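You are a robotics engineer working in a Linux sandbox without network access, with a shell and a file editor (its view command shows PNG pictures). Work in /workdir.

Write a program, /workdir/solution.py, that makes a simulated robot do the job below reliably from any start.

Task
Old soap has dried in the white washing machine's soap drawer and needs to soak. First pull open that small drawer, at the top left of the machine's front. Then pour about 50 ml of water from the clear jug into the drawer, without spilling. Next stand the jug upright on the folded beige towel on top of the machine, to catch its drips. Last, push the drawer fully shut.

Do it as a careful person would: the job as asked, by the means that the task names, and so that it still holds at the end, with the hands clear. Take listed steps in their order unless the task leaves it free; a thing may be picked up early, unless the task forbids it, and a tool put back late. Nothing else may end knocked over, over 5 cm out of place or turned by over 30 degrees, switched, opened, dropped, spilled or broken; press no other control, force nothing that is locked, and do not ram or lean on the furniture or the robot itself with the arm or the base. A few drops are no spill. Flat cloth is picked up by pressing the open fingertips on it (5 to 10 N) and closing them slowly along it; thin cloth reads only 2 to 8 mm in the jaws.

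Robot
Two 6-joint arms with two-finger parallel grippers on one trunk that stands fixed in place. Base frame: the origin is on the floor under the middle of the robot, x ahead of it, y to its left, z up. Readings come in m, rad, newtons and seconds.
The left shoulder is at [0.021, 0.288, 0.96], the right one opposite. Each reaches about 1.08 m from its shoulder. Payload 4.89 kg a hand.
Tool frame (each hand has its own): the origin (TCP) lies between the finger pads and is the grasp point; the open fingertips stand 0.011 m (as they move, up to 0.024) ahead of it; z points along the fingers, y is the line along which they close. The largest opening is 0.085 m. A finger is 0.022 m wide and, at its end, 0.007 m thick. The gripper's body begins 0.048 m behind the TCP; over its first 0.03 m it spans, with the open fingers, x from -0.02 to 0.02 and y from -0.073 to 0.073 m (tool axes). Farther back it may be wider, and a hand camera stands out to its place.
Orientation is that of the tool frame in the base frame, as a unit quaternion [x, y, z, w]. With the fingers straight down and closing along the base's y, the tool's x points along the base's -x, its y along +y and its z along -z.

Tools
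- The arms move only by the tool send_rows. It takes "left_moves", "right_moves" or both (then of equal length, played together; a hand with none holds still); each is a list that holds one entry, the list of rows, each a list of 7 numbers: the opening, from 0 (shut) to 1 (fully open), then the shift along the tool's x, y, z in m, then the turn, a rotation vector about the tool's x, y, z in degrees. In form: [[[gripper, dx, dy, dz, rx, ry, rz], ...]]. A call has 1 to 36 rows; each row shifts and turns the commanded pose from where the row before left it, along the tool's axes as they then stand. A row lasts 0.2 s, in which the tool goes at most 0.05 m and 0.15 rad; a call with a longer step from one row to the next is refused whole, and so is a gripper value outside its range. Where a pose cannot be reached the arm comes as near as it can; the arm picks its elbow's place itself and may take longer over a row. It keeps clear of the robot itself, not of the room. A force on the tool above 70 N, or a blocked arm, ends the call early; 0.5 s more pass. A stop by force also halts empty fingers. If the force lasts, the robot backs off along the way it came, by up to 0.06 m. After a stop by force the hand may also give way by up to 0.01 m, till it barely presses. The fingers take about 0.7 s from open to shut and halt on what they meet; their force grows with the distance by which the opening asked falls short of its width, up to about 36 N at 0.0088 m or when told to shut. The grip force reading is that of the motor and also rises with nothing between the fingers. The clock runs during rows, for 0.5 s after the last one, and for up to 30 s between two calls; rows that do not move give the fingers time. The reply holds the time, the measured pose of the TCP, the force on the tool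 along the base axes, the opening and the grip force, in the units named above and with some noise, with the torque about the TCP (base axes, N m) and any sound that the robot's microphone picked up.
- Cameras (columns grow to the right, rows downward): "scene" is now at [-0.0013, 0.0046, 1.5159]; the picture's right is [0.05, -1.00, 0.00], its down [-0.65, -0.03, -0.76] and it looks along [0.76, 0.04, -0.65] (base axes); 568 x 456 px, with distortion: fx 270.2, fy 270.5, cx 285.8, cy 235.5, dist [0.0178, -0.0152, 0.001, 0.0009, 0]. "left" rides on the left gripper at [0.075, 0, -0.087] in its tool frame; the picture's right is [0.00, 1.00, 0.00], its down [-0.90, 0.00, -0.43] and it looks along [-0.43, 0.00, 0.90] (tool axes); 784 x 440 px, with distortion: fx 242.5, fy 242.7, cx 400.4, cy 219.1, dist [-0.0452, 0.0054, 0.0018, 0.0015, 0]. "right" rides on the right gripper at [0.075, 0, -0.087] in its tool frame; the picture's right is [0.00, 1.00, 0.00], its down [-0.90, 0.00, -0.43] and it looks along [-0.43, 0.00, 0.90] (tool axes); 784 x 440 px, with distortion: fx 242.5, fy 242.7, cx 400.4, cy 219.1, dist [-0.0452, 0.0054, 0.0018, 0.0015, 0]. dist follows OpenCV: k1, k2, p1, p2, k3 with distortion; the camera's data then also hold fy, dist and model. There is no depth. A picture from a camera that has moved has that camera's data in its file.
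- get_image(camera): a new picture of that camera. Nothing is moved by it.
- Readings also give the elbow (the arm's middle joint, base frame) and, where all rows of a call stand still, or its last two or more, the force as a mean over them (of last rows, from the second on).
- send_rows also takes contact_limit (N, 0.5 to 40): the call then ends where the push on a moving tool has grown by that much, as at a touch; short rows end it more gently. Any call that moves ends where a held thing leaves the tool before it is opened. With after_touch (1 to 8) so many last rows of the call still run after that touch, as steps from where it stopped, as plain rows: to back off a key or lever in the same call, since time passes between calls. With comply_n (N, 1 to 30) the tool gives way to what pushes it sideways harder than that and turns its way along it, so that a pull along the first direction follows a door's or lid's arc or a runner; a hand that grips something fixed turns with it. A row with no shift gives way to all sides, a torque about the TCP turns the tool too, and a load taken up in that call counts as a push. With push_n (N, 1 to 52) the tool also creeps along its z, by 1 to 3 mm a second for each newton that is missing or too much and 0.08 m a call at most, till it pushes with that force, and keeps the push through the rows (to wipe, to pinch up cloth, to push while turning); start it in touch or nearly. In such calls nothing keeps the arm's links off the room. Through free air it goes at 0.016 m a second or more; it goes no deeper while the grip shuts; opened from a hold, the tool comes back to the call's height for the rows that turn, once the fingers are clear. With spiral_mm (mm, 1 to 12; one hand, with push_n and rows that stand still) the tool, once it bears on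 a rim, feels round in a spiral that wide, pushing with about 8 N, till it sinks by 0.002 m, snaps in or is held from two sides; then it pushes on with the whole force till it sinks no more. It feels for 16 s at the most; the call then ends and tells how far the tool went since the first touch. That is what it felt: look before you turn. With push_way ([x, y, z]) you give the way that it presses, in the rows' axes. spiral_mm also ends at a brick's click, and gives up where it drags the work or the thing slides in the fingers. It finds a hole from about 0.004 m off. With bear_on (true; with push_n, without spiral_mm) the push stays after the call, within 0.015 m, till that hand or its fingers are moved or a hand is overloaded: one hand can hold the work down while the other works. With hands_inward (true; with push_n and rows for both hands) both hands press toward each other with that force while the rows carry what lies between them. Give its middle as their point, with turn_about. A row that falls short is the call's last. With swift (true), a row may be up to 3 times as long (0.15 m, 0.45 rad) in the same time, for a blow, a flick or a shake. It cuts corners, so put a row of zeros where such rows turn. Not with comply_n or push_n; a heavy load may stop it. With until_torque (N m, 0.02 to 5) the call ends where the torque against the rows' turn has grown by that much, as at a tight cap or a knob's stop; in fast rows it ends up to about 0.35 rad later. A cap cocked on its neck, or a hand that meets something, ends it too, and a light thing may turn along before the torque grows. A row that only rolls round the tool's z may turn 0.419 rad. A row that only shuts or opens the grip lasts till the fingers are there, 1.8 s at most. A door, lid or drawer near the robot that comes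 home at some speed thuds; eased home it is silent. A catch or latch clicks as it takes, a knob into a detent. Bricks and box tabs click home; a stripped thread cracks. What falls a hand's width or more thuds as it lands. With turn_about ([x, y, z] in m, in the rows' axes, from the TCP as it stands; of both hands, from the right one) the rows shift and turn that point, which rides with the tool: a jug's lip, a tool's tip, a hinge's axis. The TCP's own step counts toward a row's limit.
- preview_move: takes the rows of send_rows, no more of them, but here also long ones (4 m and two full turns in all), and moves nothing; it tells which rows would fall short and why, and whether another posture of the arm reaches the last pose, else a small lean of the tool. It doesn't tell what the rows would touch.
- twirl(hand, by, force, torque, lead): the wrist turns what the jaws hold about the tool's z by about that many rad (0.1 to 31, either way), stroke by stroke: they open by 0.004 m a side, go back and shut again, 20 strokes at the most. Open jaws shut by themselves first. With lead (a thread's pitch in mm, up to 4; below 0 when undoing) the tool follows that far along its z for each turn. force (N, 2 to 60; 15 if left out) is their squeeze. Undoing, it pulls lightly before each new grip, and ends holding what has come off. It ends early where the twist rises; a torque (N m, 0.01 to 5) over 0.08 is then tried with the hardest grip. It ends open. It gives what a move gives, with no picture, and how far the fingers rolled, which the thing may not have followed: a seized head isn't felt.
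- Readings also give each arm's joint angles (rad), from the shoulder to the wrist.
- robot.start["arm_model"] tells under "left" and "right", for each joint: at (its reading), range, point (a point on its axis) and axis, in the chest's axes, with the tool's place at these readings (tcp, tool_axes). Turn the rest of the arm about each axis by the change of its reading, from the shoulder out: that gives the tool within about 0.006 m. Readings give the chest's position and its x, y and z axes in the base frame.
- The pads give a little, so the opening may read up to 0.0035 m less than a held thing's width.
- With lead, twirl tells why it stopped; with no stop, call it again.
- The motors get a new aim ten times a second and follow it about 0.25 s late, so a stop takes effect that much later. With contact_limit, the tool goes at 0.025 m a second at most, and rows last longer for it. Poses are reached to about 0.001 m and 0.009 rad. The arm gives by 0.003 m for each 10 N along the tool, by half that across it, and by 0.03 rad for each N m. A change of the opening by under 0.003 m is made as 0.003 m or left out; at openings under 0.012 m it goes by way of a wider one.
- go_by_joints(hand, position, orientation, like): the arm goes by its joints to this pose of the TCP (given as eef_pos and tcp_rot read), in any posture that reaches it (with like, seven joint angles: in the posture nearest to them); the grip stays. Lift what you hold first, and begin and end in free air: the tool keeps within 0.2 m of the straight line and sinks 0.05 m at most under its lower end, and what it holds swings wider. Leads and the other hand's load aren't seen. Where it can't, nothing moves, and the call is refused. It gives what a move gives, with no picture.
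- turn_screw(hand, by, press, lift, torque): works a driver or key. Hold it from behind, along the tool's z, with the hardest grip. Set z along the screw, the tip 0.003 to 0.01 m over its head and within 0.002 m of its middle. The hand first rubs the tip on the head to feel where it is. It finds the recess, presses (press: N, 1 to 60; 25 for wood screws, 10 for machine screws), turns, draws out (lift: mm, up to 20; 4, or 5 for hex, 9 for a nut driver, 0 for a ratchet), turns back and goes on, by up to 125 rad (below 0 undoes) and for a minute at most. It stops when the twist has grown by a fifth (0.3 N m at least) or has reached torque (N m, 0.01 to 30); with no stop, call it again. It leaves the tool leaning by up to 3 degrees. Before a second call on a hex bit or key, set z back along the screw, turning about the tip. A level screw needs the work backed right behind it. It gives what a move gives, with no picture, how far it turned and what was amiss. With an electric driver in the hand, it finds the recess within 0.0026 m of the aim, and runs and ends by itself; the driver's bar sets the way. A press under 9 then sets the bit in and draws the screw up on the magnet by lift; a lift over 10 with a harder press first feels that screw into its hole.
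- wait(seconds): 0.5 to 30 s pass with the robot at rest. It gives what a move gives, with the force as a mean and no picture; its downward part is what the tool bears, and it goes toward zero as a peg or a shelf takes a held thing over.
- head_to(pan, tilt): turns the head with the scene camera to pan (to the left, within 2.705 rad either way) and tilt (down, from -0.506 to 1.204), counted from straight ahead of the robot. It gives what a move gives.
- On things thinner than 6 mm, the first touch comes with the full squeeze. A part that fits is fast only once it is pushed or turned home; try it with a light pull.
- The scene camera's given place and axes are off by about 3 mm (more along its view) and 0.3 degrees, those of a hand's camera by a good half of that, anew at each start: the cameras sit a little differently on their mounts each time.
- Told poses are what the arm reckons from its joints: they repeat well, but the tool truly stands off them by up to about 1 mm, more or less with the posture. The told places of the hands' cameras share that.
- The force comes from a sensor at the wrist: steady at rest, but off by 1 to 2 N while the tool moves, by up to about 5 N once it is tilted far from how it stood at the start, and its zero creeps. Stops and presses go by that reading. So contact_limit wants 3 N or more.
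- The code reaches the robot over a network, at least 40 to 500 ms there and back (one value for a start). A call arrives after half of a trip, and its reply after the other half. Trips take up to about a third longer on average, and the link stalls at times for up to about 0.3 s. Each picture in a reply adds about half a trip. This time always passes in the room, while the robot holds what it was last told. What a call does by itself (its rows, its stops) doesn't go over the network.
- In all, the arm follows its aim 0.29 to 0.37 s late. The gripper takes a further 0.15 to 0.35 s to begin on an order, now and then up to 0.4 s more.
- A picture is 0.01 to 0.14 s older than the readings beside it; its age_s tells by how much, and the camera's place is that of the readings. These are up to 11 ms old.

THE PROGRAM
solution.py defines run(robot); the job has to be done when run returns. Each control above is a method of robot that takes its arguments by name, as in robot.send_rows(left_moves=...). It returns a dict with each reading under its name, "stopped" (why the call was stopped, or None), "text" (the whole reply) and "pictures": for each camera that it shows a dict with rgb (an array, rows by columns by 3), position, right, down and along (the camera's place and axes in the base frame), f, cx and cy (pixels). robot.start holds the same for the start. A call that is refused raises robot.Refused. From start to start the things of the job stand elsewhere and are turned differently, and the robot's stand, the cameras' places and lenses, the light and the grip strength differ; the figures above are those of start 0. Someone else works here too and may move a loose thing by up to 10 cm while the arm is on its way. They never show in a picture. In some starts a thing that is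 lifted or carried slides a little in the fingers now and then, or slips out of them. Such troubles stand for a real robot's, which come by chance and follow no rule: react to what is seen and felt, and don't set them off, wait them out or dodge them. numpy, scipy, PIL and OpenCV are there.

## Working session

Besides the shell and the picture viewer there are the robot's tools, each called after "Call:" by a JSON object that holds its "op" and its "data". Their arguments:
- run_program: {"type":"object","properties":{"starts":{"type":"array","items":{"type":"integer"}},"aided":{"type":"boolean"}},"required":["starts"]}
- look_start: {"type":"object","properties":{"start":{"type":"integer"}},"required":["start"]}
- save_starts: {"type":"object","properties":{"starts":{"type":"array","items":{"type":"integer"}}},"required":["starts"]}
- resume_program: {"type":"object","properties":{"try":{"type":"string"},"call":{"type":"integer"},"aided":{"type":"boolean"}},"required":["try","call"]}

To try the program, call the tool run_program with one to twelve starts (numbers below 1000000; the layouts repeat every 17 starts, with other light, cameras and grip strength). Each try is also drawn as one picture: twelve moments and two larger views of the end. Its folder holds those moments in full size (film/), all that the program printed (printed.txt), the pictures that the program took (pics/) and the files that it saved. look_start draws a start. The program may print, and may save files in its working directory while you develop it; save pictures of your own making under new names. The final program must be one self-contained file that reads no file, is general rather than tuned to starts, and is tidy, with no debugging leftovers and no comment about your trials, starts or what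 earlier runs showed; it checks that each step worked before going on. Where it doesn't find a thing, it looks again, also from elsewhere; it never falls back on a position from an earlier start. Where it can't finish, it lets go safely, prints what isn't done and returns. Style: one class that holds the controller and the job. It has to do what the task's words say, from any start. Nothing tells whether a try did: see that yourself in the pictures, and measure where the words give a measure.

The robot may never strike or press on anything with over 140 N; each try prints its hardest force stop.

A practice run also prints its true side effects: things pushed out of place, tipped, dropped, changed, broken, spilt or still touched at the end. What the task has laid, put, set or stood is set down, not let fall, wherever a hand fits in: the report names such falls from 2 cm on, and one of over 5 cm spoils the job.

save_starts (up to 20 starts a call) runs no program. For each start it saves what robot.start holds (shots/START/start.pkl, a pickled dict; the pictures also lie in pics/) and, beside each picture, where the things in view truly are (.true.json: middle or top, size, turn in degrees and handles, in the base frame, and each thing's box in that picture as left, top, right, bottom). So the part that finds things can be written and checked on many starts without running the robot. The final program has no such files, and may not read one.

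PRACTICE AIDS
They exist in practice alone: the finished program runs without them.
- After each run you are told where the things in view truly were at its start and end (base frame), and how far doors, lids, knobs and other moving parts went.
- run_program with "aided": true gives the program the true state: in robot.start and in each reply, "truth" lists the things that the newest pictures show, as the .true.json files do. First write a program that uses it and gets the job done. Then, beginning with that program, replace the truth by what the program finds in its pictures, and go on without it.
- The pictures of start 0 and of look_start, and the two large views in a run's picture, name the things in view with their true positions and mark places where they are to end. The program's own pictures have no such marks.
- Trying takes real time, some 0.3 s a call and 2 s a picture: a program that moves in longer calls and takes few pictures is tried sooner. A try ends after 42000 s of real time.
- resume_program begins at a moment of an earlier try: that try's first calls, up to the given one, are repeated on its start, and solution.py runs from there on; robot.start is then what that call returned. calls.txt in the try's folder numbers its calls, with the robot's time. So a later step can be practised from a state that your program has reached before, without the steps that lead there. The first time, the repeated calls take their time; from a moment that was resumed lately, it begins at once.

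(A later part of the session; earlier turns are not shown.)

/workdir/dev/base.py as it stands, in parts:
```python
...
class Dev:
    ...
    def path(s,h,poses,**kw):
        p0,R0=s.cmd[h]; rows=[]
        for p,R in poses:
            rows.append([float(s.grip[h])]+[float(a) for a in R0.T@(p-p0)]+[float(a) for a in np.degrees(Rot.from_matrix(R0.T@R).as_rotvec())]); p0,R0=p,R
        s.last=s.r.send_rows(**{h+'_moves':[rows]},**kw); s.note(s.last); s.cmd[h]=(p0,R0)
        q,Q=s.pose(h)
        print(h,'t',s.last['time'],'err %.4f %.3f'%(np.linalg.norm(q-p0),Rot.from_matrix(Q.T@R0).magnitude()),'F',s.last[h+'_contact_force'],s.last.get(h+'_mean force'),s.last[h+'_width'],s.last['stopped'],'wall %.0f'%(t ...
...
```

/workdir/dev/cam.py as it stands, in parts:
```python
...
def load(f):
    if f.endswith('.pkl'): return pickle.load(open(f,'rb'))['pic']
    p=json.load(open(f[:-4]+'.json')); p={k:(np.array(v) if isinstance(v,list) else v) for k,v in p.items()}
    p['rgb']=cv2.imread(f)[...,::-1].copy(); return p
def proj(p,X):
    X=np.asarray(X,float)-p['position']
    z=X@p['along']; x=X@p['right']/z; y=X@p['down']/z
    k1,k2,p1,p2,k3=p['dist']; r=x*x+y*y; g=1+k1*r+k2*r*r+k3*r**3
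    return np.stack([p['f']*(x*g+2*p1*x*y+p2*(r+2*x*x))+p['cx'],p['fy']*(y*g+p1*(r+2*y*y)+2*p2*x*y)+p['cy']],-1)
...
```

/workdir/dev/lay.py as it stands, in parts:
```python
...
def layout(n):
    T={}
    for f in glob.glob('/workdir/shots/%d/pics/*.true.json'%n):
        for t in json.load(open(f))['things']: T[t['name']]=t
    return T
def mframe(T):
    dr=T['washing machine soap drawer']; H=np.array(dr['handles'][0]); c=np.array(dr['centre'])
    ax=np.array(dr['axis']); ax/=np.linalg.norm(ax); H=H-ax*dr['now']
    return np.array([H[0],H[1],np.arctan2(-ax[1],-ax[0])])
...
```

View /tmp/a.png

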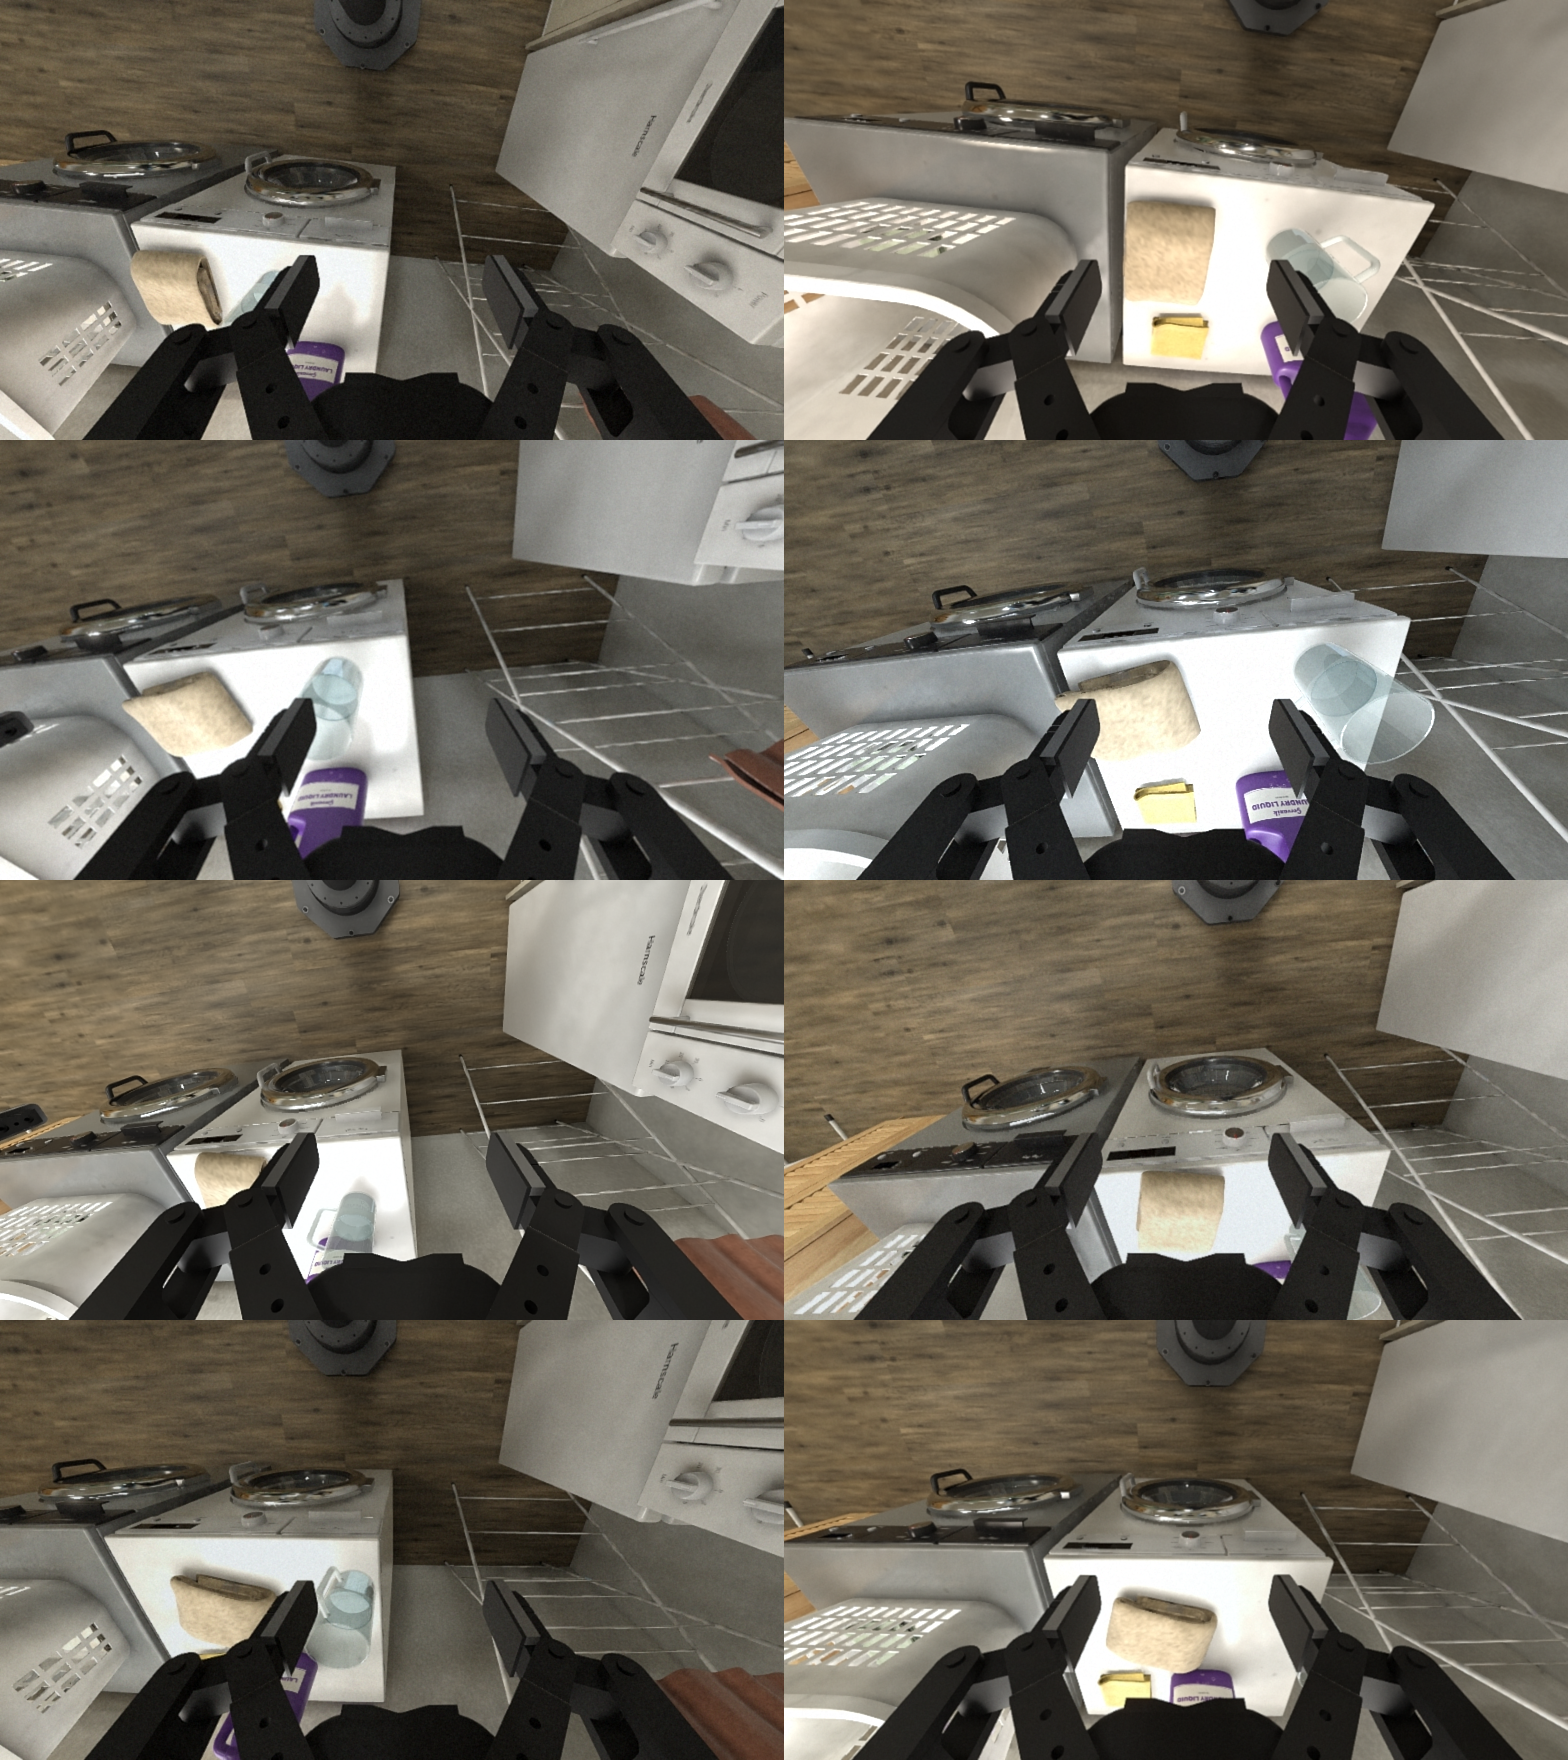

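View /tmp/b.png

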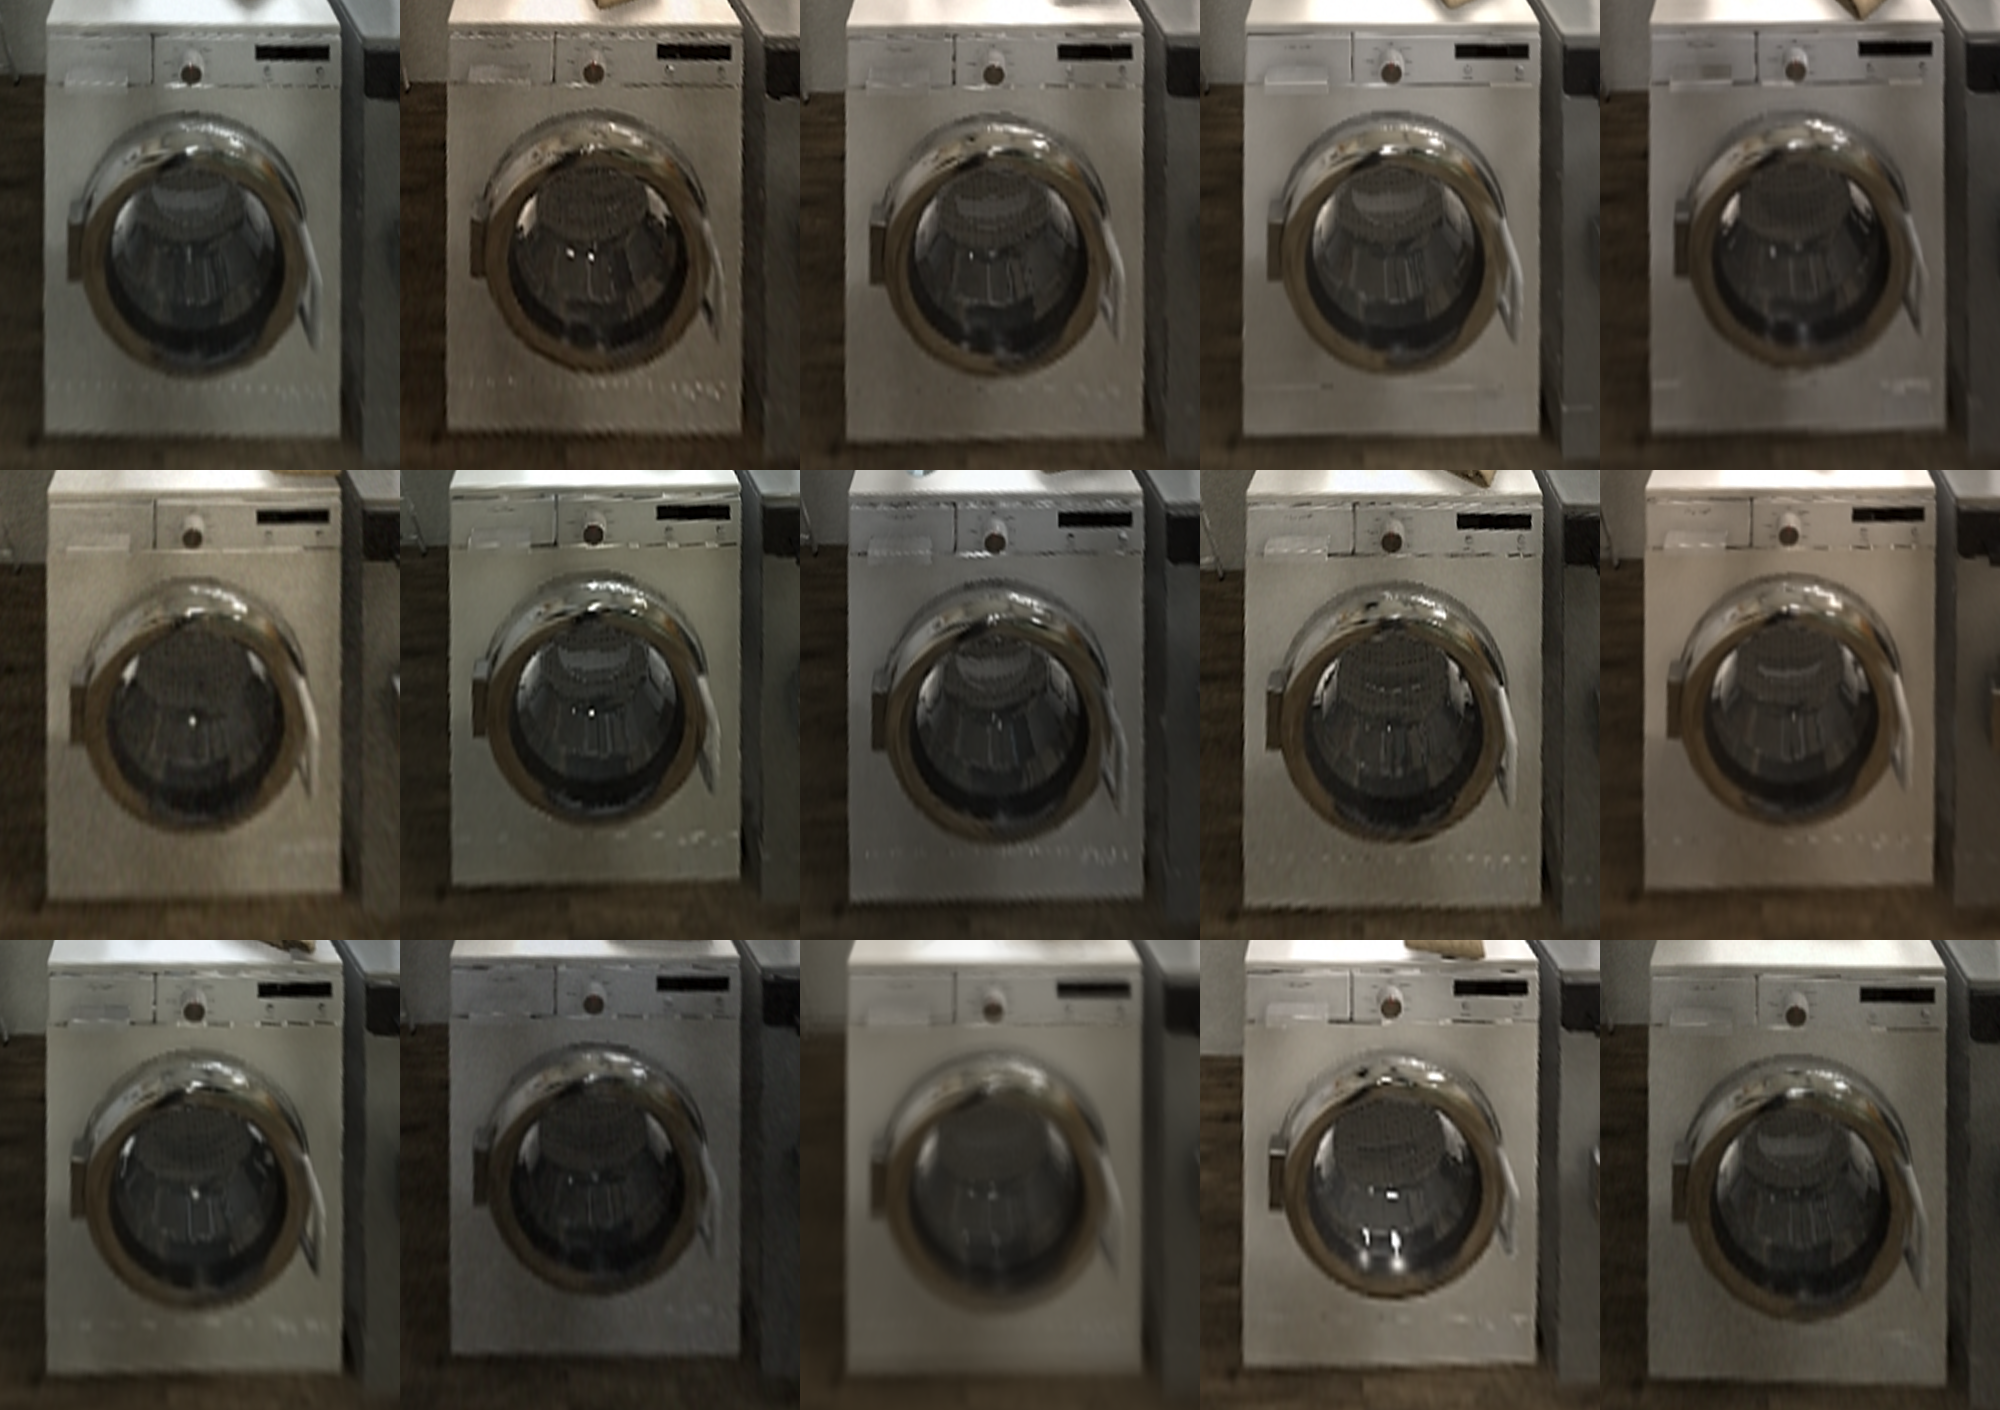

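View /tmp/c.png

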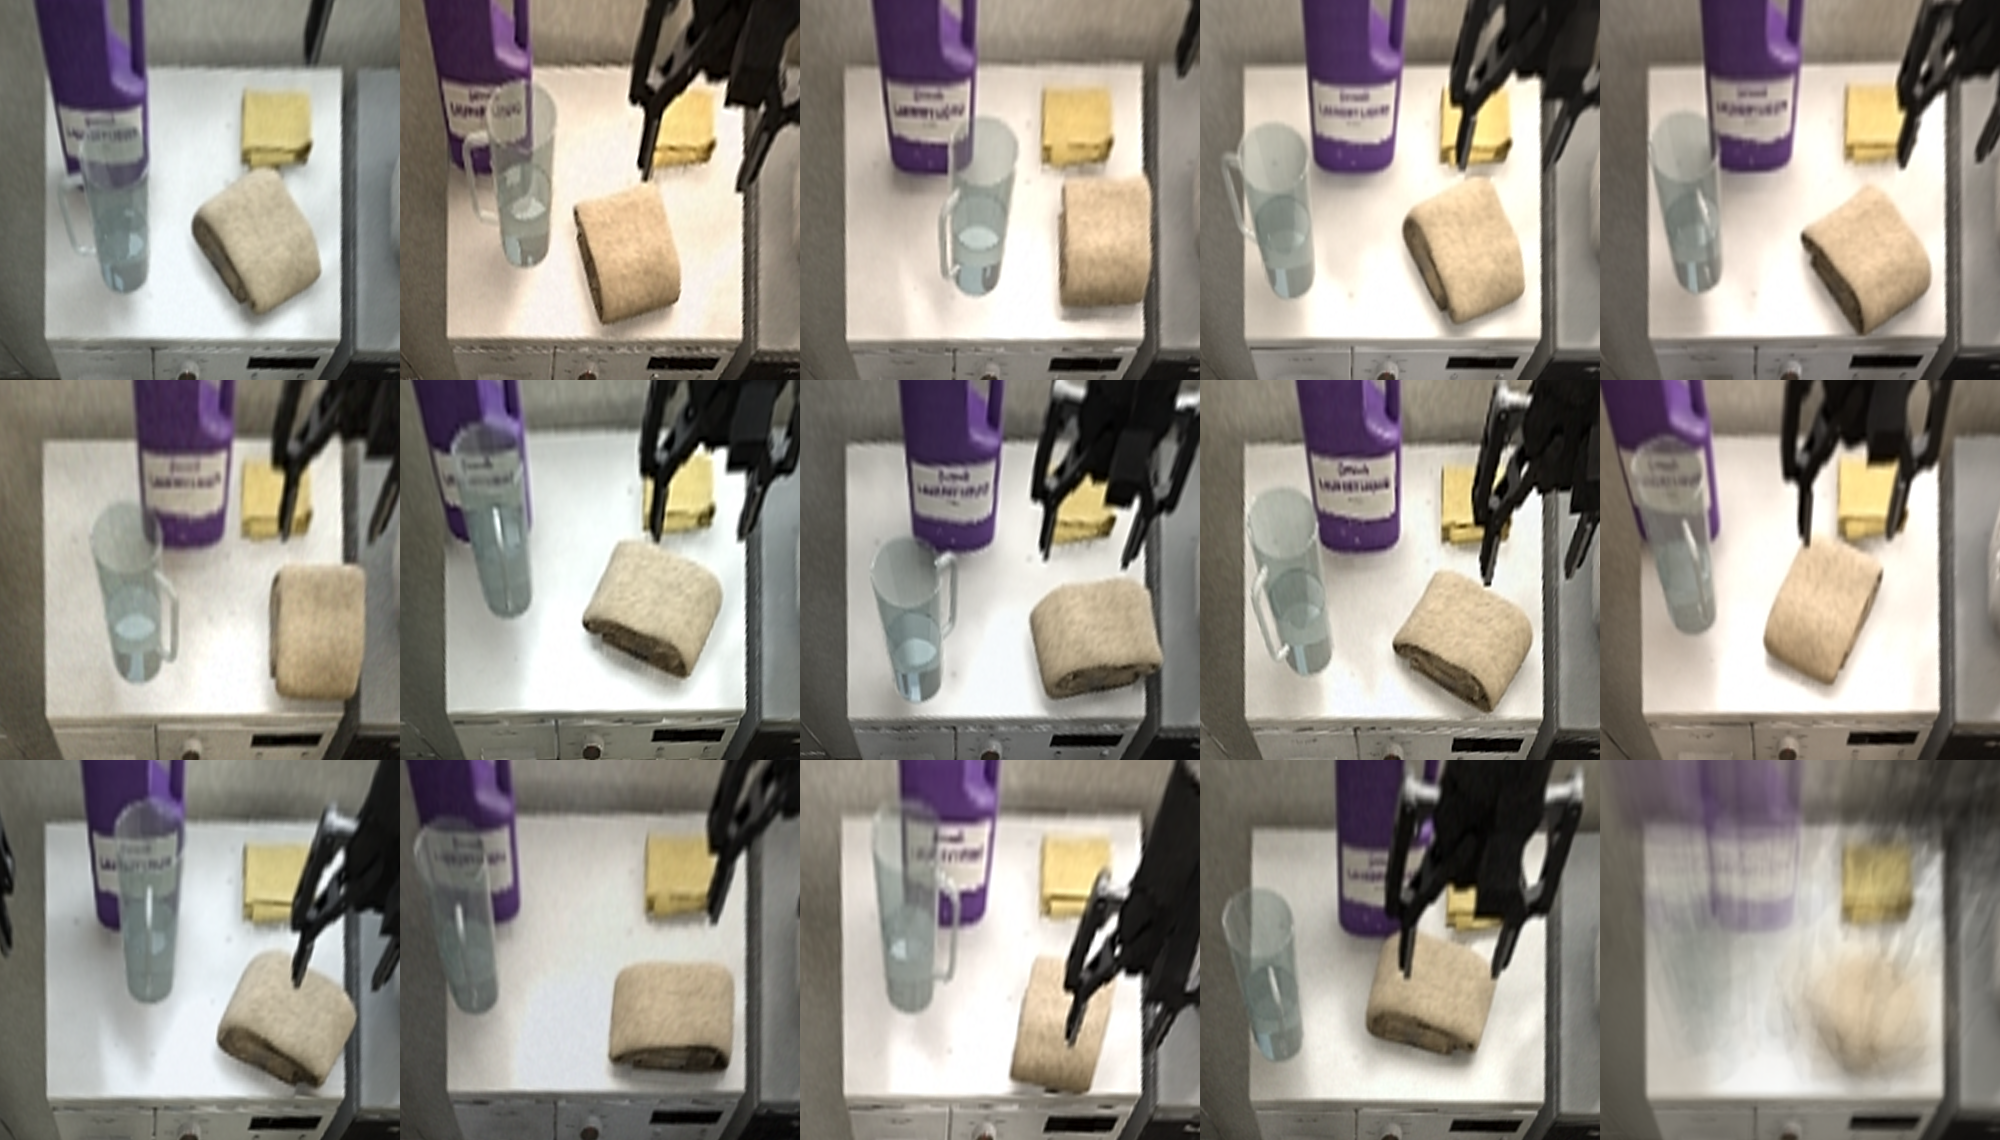

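```bash
cd /workdir; cat > dev/vis.py <<'E'
import numpy as np, cv2
from cam import proj
def sample(image,uv):
    flat=uv.reshape(-1,2).astype(np.float32); n=len(flat)
    flat=np.concatenate([flat,np.zeros((-n%1024,2),np.float32)]).reshape(-1,1024,2)
    v=cv2.remap(image,flat,None,cv2.INTER_LINEAR,borderMode=cv2.BORDER_CONSTANT)
    return v.reshape((-1,)+image.shape[2:])[:n].reshape(uv.shape[:-1]+image.shape[2:])
def slopes(p,blur,floor=0.01):
    g=np.log(p['rgb'].astype(np.float32).mean(2)+12)
    g=cv2.GaussianBlur(g,(0,0),blur)
    s=np.dstack([cv2.Sobel(g,cv2.CV_32F,1,0),cv2.Sobel(g,cv2.CV_32F,0,1)])*blur/8
    e=cv2.GaussianBlur((s*s).sum(2),(0,0),2.5*blur)
    return s/np.sqrt(e+floor**2)[...,None]
def across(p,field,a,b):
    u,v=proj(p,a),proj(p,b); t=v-u; t/=np.linalg.norm(t,axis=-1,keepdims=True)+1e-9
    g=sample(field,(u+v)/2)
    return g[...,0]*t[...,1]-g[...,1]*t[...,0]
def climb(score,guess,spread,rounds=12,count=200):
    rng=np.random.default_rng(0); mean=np.array(guess,float); cov=np.diag(np.square(spread))
    for _ in range(rounds):
        c=rng.multivariate_normal(mean,cov,count); c[0]=mean
        best=c[np.argsort(-score(c))[:count//10]]
        d=best-mean; cov=0.2*cov+0.8*d.T@d/len(d); mean=best.mean(0)
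    return mean,score(mean[None])[0]
def place(params,pts):
    c,s=np.cos(params[:,2:3]),np.sin(params[:,2:3])
    return np.stack([params[:,:1]+c*pts[...,0]-s*pts[...,1],params[:,1:2]+s*pts[...,0]+c*pts[...,1],np.broadcast_to(pts[...,2],(len(params),pts.shape[-2]))],-1)
def chop(lines,step):
    A=[];B=[];I=[]
    for i,(a,b) in enumerate(lines):
        n=max(1,int(round(np.linalg.norm(np.subtract(a,b))/step))); q=np.linspace(a,b,n+1); A.append(q[:-1]);B.append(q[1:]);I+=[i]*n
    return np.vstack(A),np.vstack(B),np.array(I)
E
cat > dev/m1.py <<'E'
import sys,time; sys.path.insert(0,'/workdir/dev')
from cam import *; from lay import *; from vis import *
F,Lf,Rt,Bk,T,Bo=0.022,0.109,-0.485,0.568,0.849,0.03
LINES=[((F,Lf,T),(F,Lf,Bo)),((F,Lf,Bo),(F,Rt,Bo)),((F,Rt,Bo),(F,Rt,T)),((F,Rt,T),(Bk,Rt,T)),((Bk,Rt,T),(Bk,Lf,T)),((Bk,Lf,T),(F,Lf,T)),((F,Lf,T),(F,Rt,T)),
 ((F,-0.314,0.816),(F,-0.462,0.816)),((F,-0.462,0.786),(F,-0.314,0.786))]
A,B,I=chop(LINES,0.04)
G=np.stack(np.meshgrid(np.arange(0.4,0.95,0.02),np.arange(-0.3,0.45,0.02),np.radians(np.arange(-21,22,3))),-1).reshape(-1,3)
for n in range(17):
    m=mframe(layout(n)); t0=time.time()
    P=[load('shots/%d/pics/000_%s.png'%(n,c)) for c in('scene','left','right')]
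    def sc(ps,blur):
        f=[slopes(p,blur) for p in ps]
        return lambda c: sum(across(p,g,place(c,A),place(c,B)).mean(1) for p,g in zip(ps,f))/len(ps)
    s=sc(P[:1],3)(G); k=np.argmax(s); far=np.linalg.norm(G[:,:2]-G[k,:2],axis=1)>0.06
    a,sa=climb(sc(P[:1],1.5),G[k],[0.012,0.012,0.03])
    b,sb=climb(sc(P,1.2),a,[0.006,0.006,0.015])
    K=[1000,1000,57.3]
    print(n,'%.2f %.2f'%(s[k],s[far].max()),((a-m)*K).round(1),'%.2f'%sa,((b-m)*K).round(1),'%.2f'%sb,'%.1f'%(time.time()-t0), np.array([across(P[0],slopes(P[0],1.5),place(a[None],A),place(a[None],B))[0][I==i].mean() for i in range(len(LINES))]).round(1))
E
python3 dev/m1.py
```

```text
0 1.32 0.84 [ 0.2  4.8 -0.4] 1.56 [ 3.3  1.3 -0.7] 1.05 1.0 [1.7 1.8 1.7 1.8 1.1 1.4 1.5 1.2 1.4]
1 1.29 0.85 [ 2.2  1.  -0.5] 1.38 [ 5.4  0.6 -0.8] 1.00 0.6 [1.6 1.8 1.7 1.4 0.5 1.1 1.5 1.4 1.3]
2 1.41 0.89 [-4.6 -0.6  0.3] 1.53 [ 3.9 -0.8 -0.2] 1.07 0.6 [1.6 1.8 1.8 1.1 1.1 1.8 1.4 1.5 1.5]
3 1.47 0.85 [-0.1  5.3 -0.2] 1.50 [ 4.9  4.4 -0.6] 0.85 0.6 [1.6 1.8 1.7 1.6 0.7 1.6 1.4 1.3 1.5]
4 1.41 0.91 [ 1.4 -5.5  0.1] 1.51 [ 3.6 -2.2 -0.3] 0.98 0.6 [1.6 1.8 1.7 1.5 0.8 1.7 1.3 1.5 1.6]
5 1.33 0.85 [ 6.   1.7 -0. ] 1.42 [ 6.9  0.9 -0.2] 0.93 0.6 [1.7 1.7 1.7 0.7 1.  1.7 1.2 1.5 1.6]
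6 1.40 0.86 [15.7 -2.5 -0. ] 1.38 [ 3.3 -0.3 -0.2] 0.73 0.6 [1.7 1.6 1.7 1.3 0.7 1.  1.5 1.5 1.4]
7 1.21 0.85 [ 2.1 -3.5  0.2] 1.37 [ 4.6 -0.3 -0.2] 0.97 0.6 [1.7 1.8 1.7 0.5 0.5 1.7 1.4 1.4 1.4]
8 1.34 0.77 [-2.5  2.2  0.1] 1.53 [ 1.4 -1.2  0.1] 1.00 0.6 [1.7 1.8 1.7 1.4 1.  1.8 1.2 1.6 1.5]
9 1.38 0.82 [13.8  7.8 -0.1] 1.39 [ 9.3  6.5 -1. ] 0.64 0.6 [1.6 1.7 1.7 1.5 0.5 1.1 1.5 1.2 1.5]
10 1.36 0.94 [ 1.1 -0.4 -0. ] 1.44 [ 1.1 -0.4 -0. ] 0.92 0.6 [1.6 1.7 1.7 1.  0.9 1.7 1.3 1.5 1.5]
11 1.28 0.94 [17.1 -3.2 -0.7] 1.41 [ 5.4 -2.  -0.5] 0.85 0.6 [1.6 1.7 1.7 1.4 1.1 0.8 1.3 1.4 1.5]
12 1.38 0.90 [6.6 6.7 0.1] 1.47 [ 3.7  5.1 -0.2] 0.88 0.6 [1.6 1.7 1.7 1.  1.4 1.7 1.  1.4 1.4]
13 1.38 0.88 [-3.1 -3.5 -0.6] 1.46 [ 2.8 -3.3 -0.3] 0.92 0.6 [1.6 1.8 1.7 1.4 0.6 1.4 1.5 1.3 1.5]
14 1.29 0.90 [ 0.9 -2.8 -0.2] 1.46 [ 1.5 -1.5 -0.2] 0.99 0.6 [1.7 1.7 1.7 1.6 0.9 1.1 1.4 1.5 1.5]
15 1.37 0.88 [11.1  1.6  0.4] 1.34 [ 3.9  0.2 -0.3] 0.89 0.6 [1.7 1.4 1.7 1.  0.3 1.7 1.3 1.4 1.4]
16 1.29 0.89 [ 1.1 -1.7  0.3] 1.39 [ 6.2  1.9 -0.7] 0.97 0.6 [1.6 1.7 1.7 1.6 0.7 1.  1.3 1.3 1.4]
```

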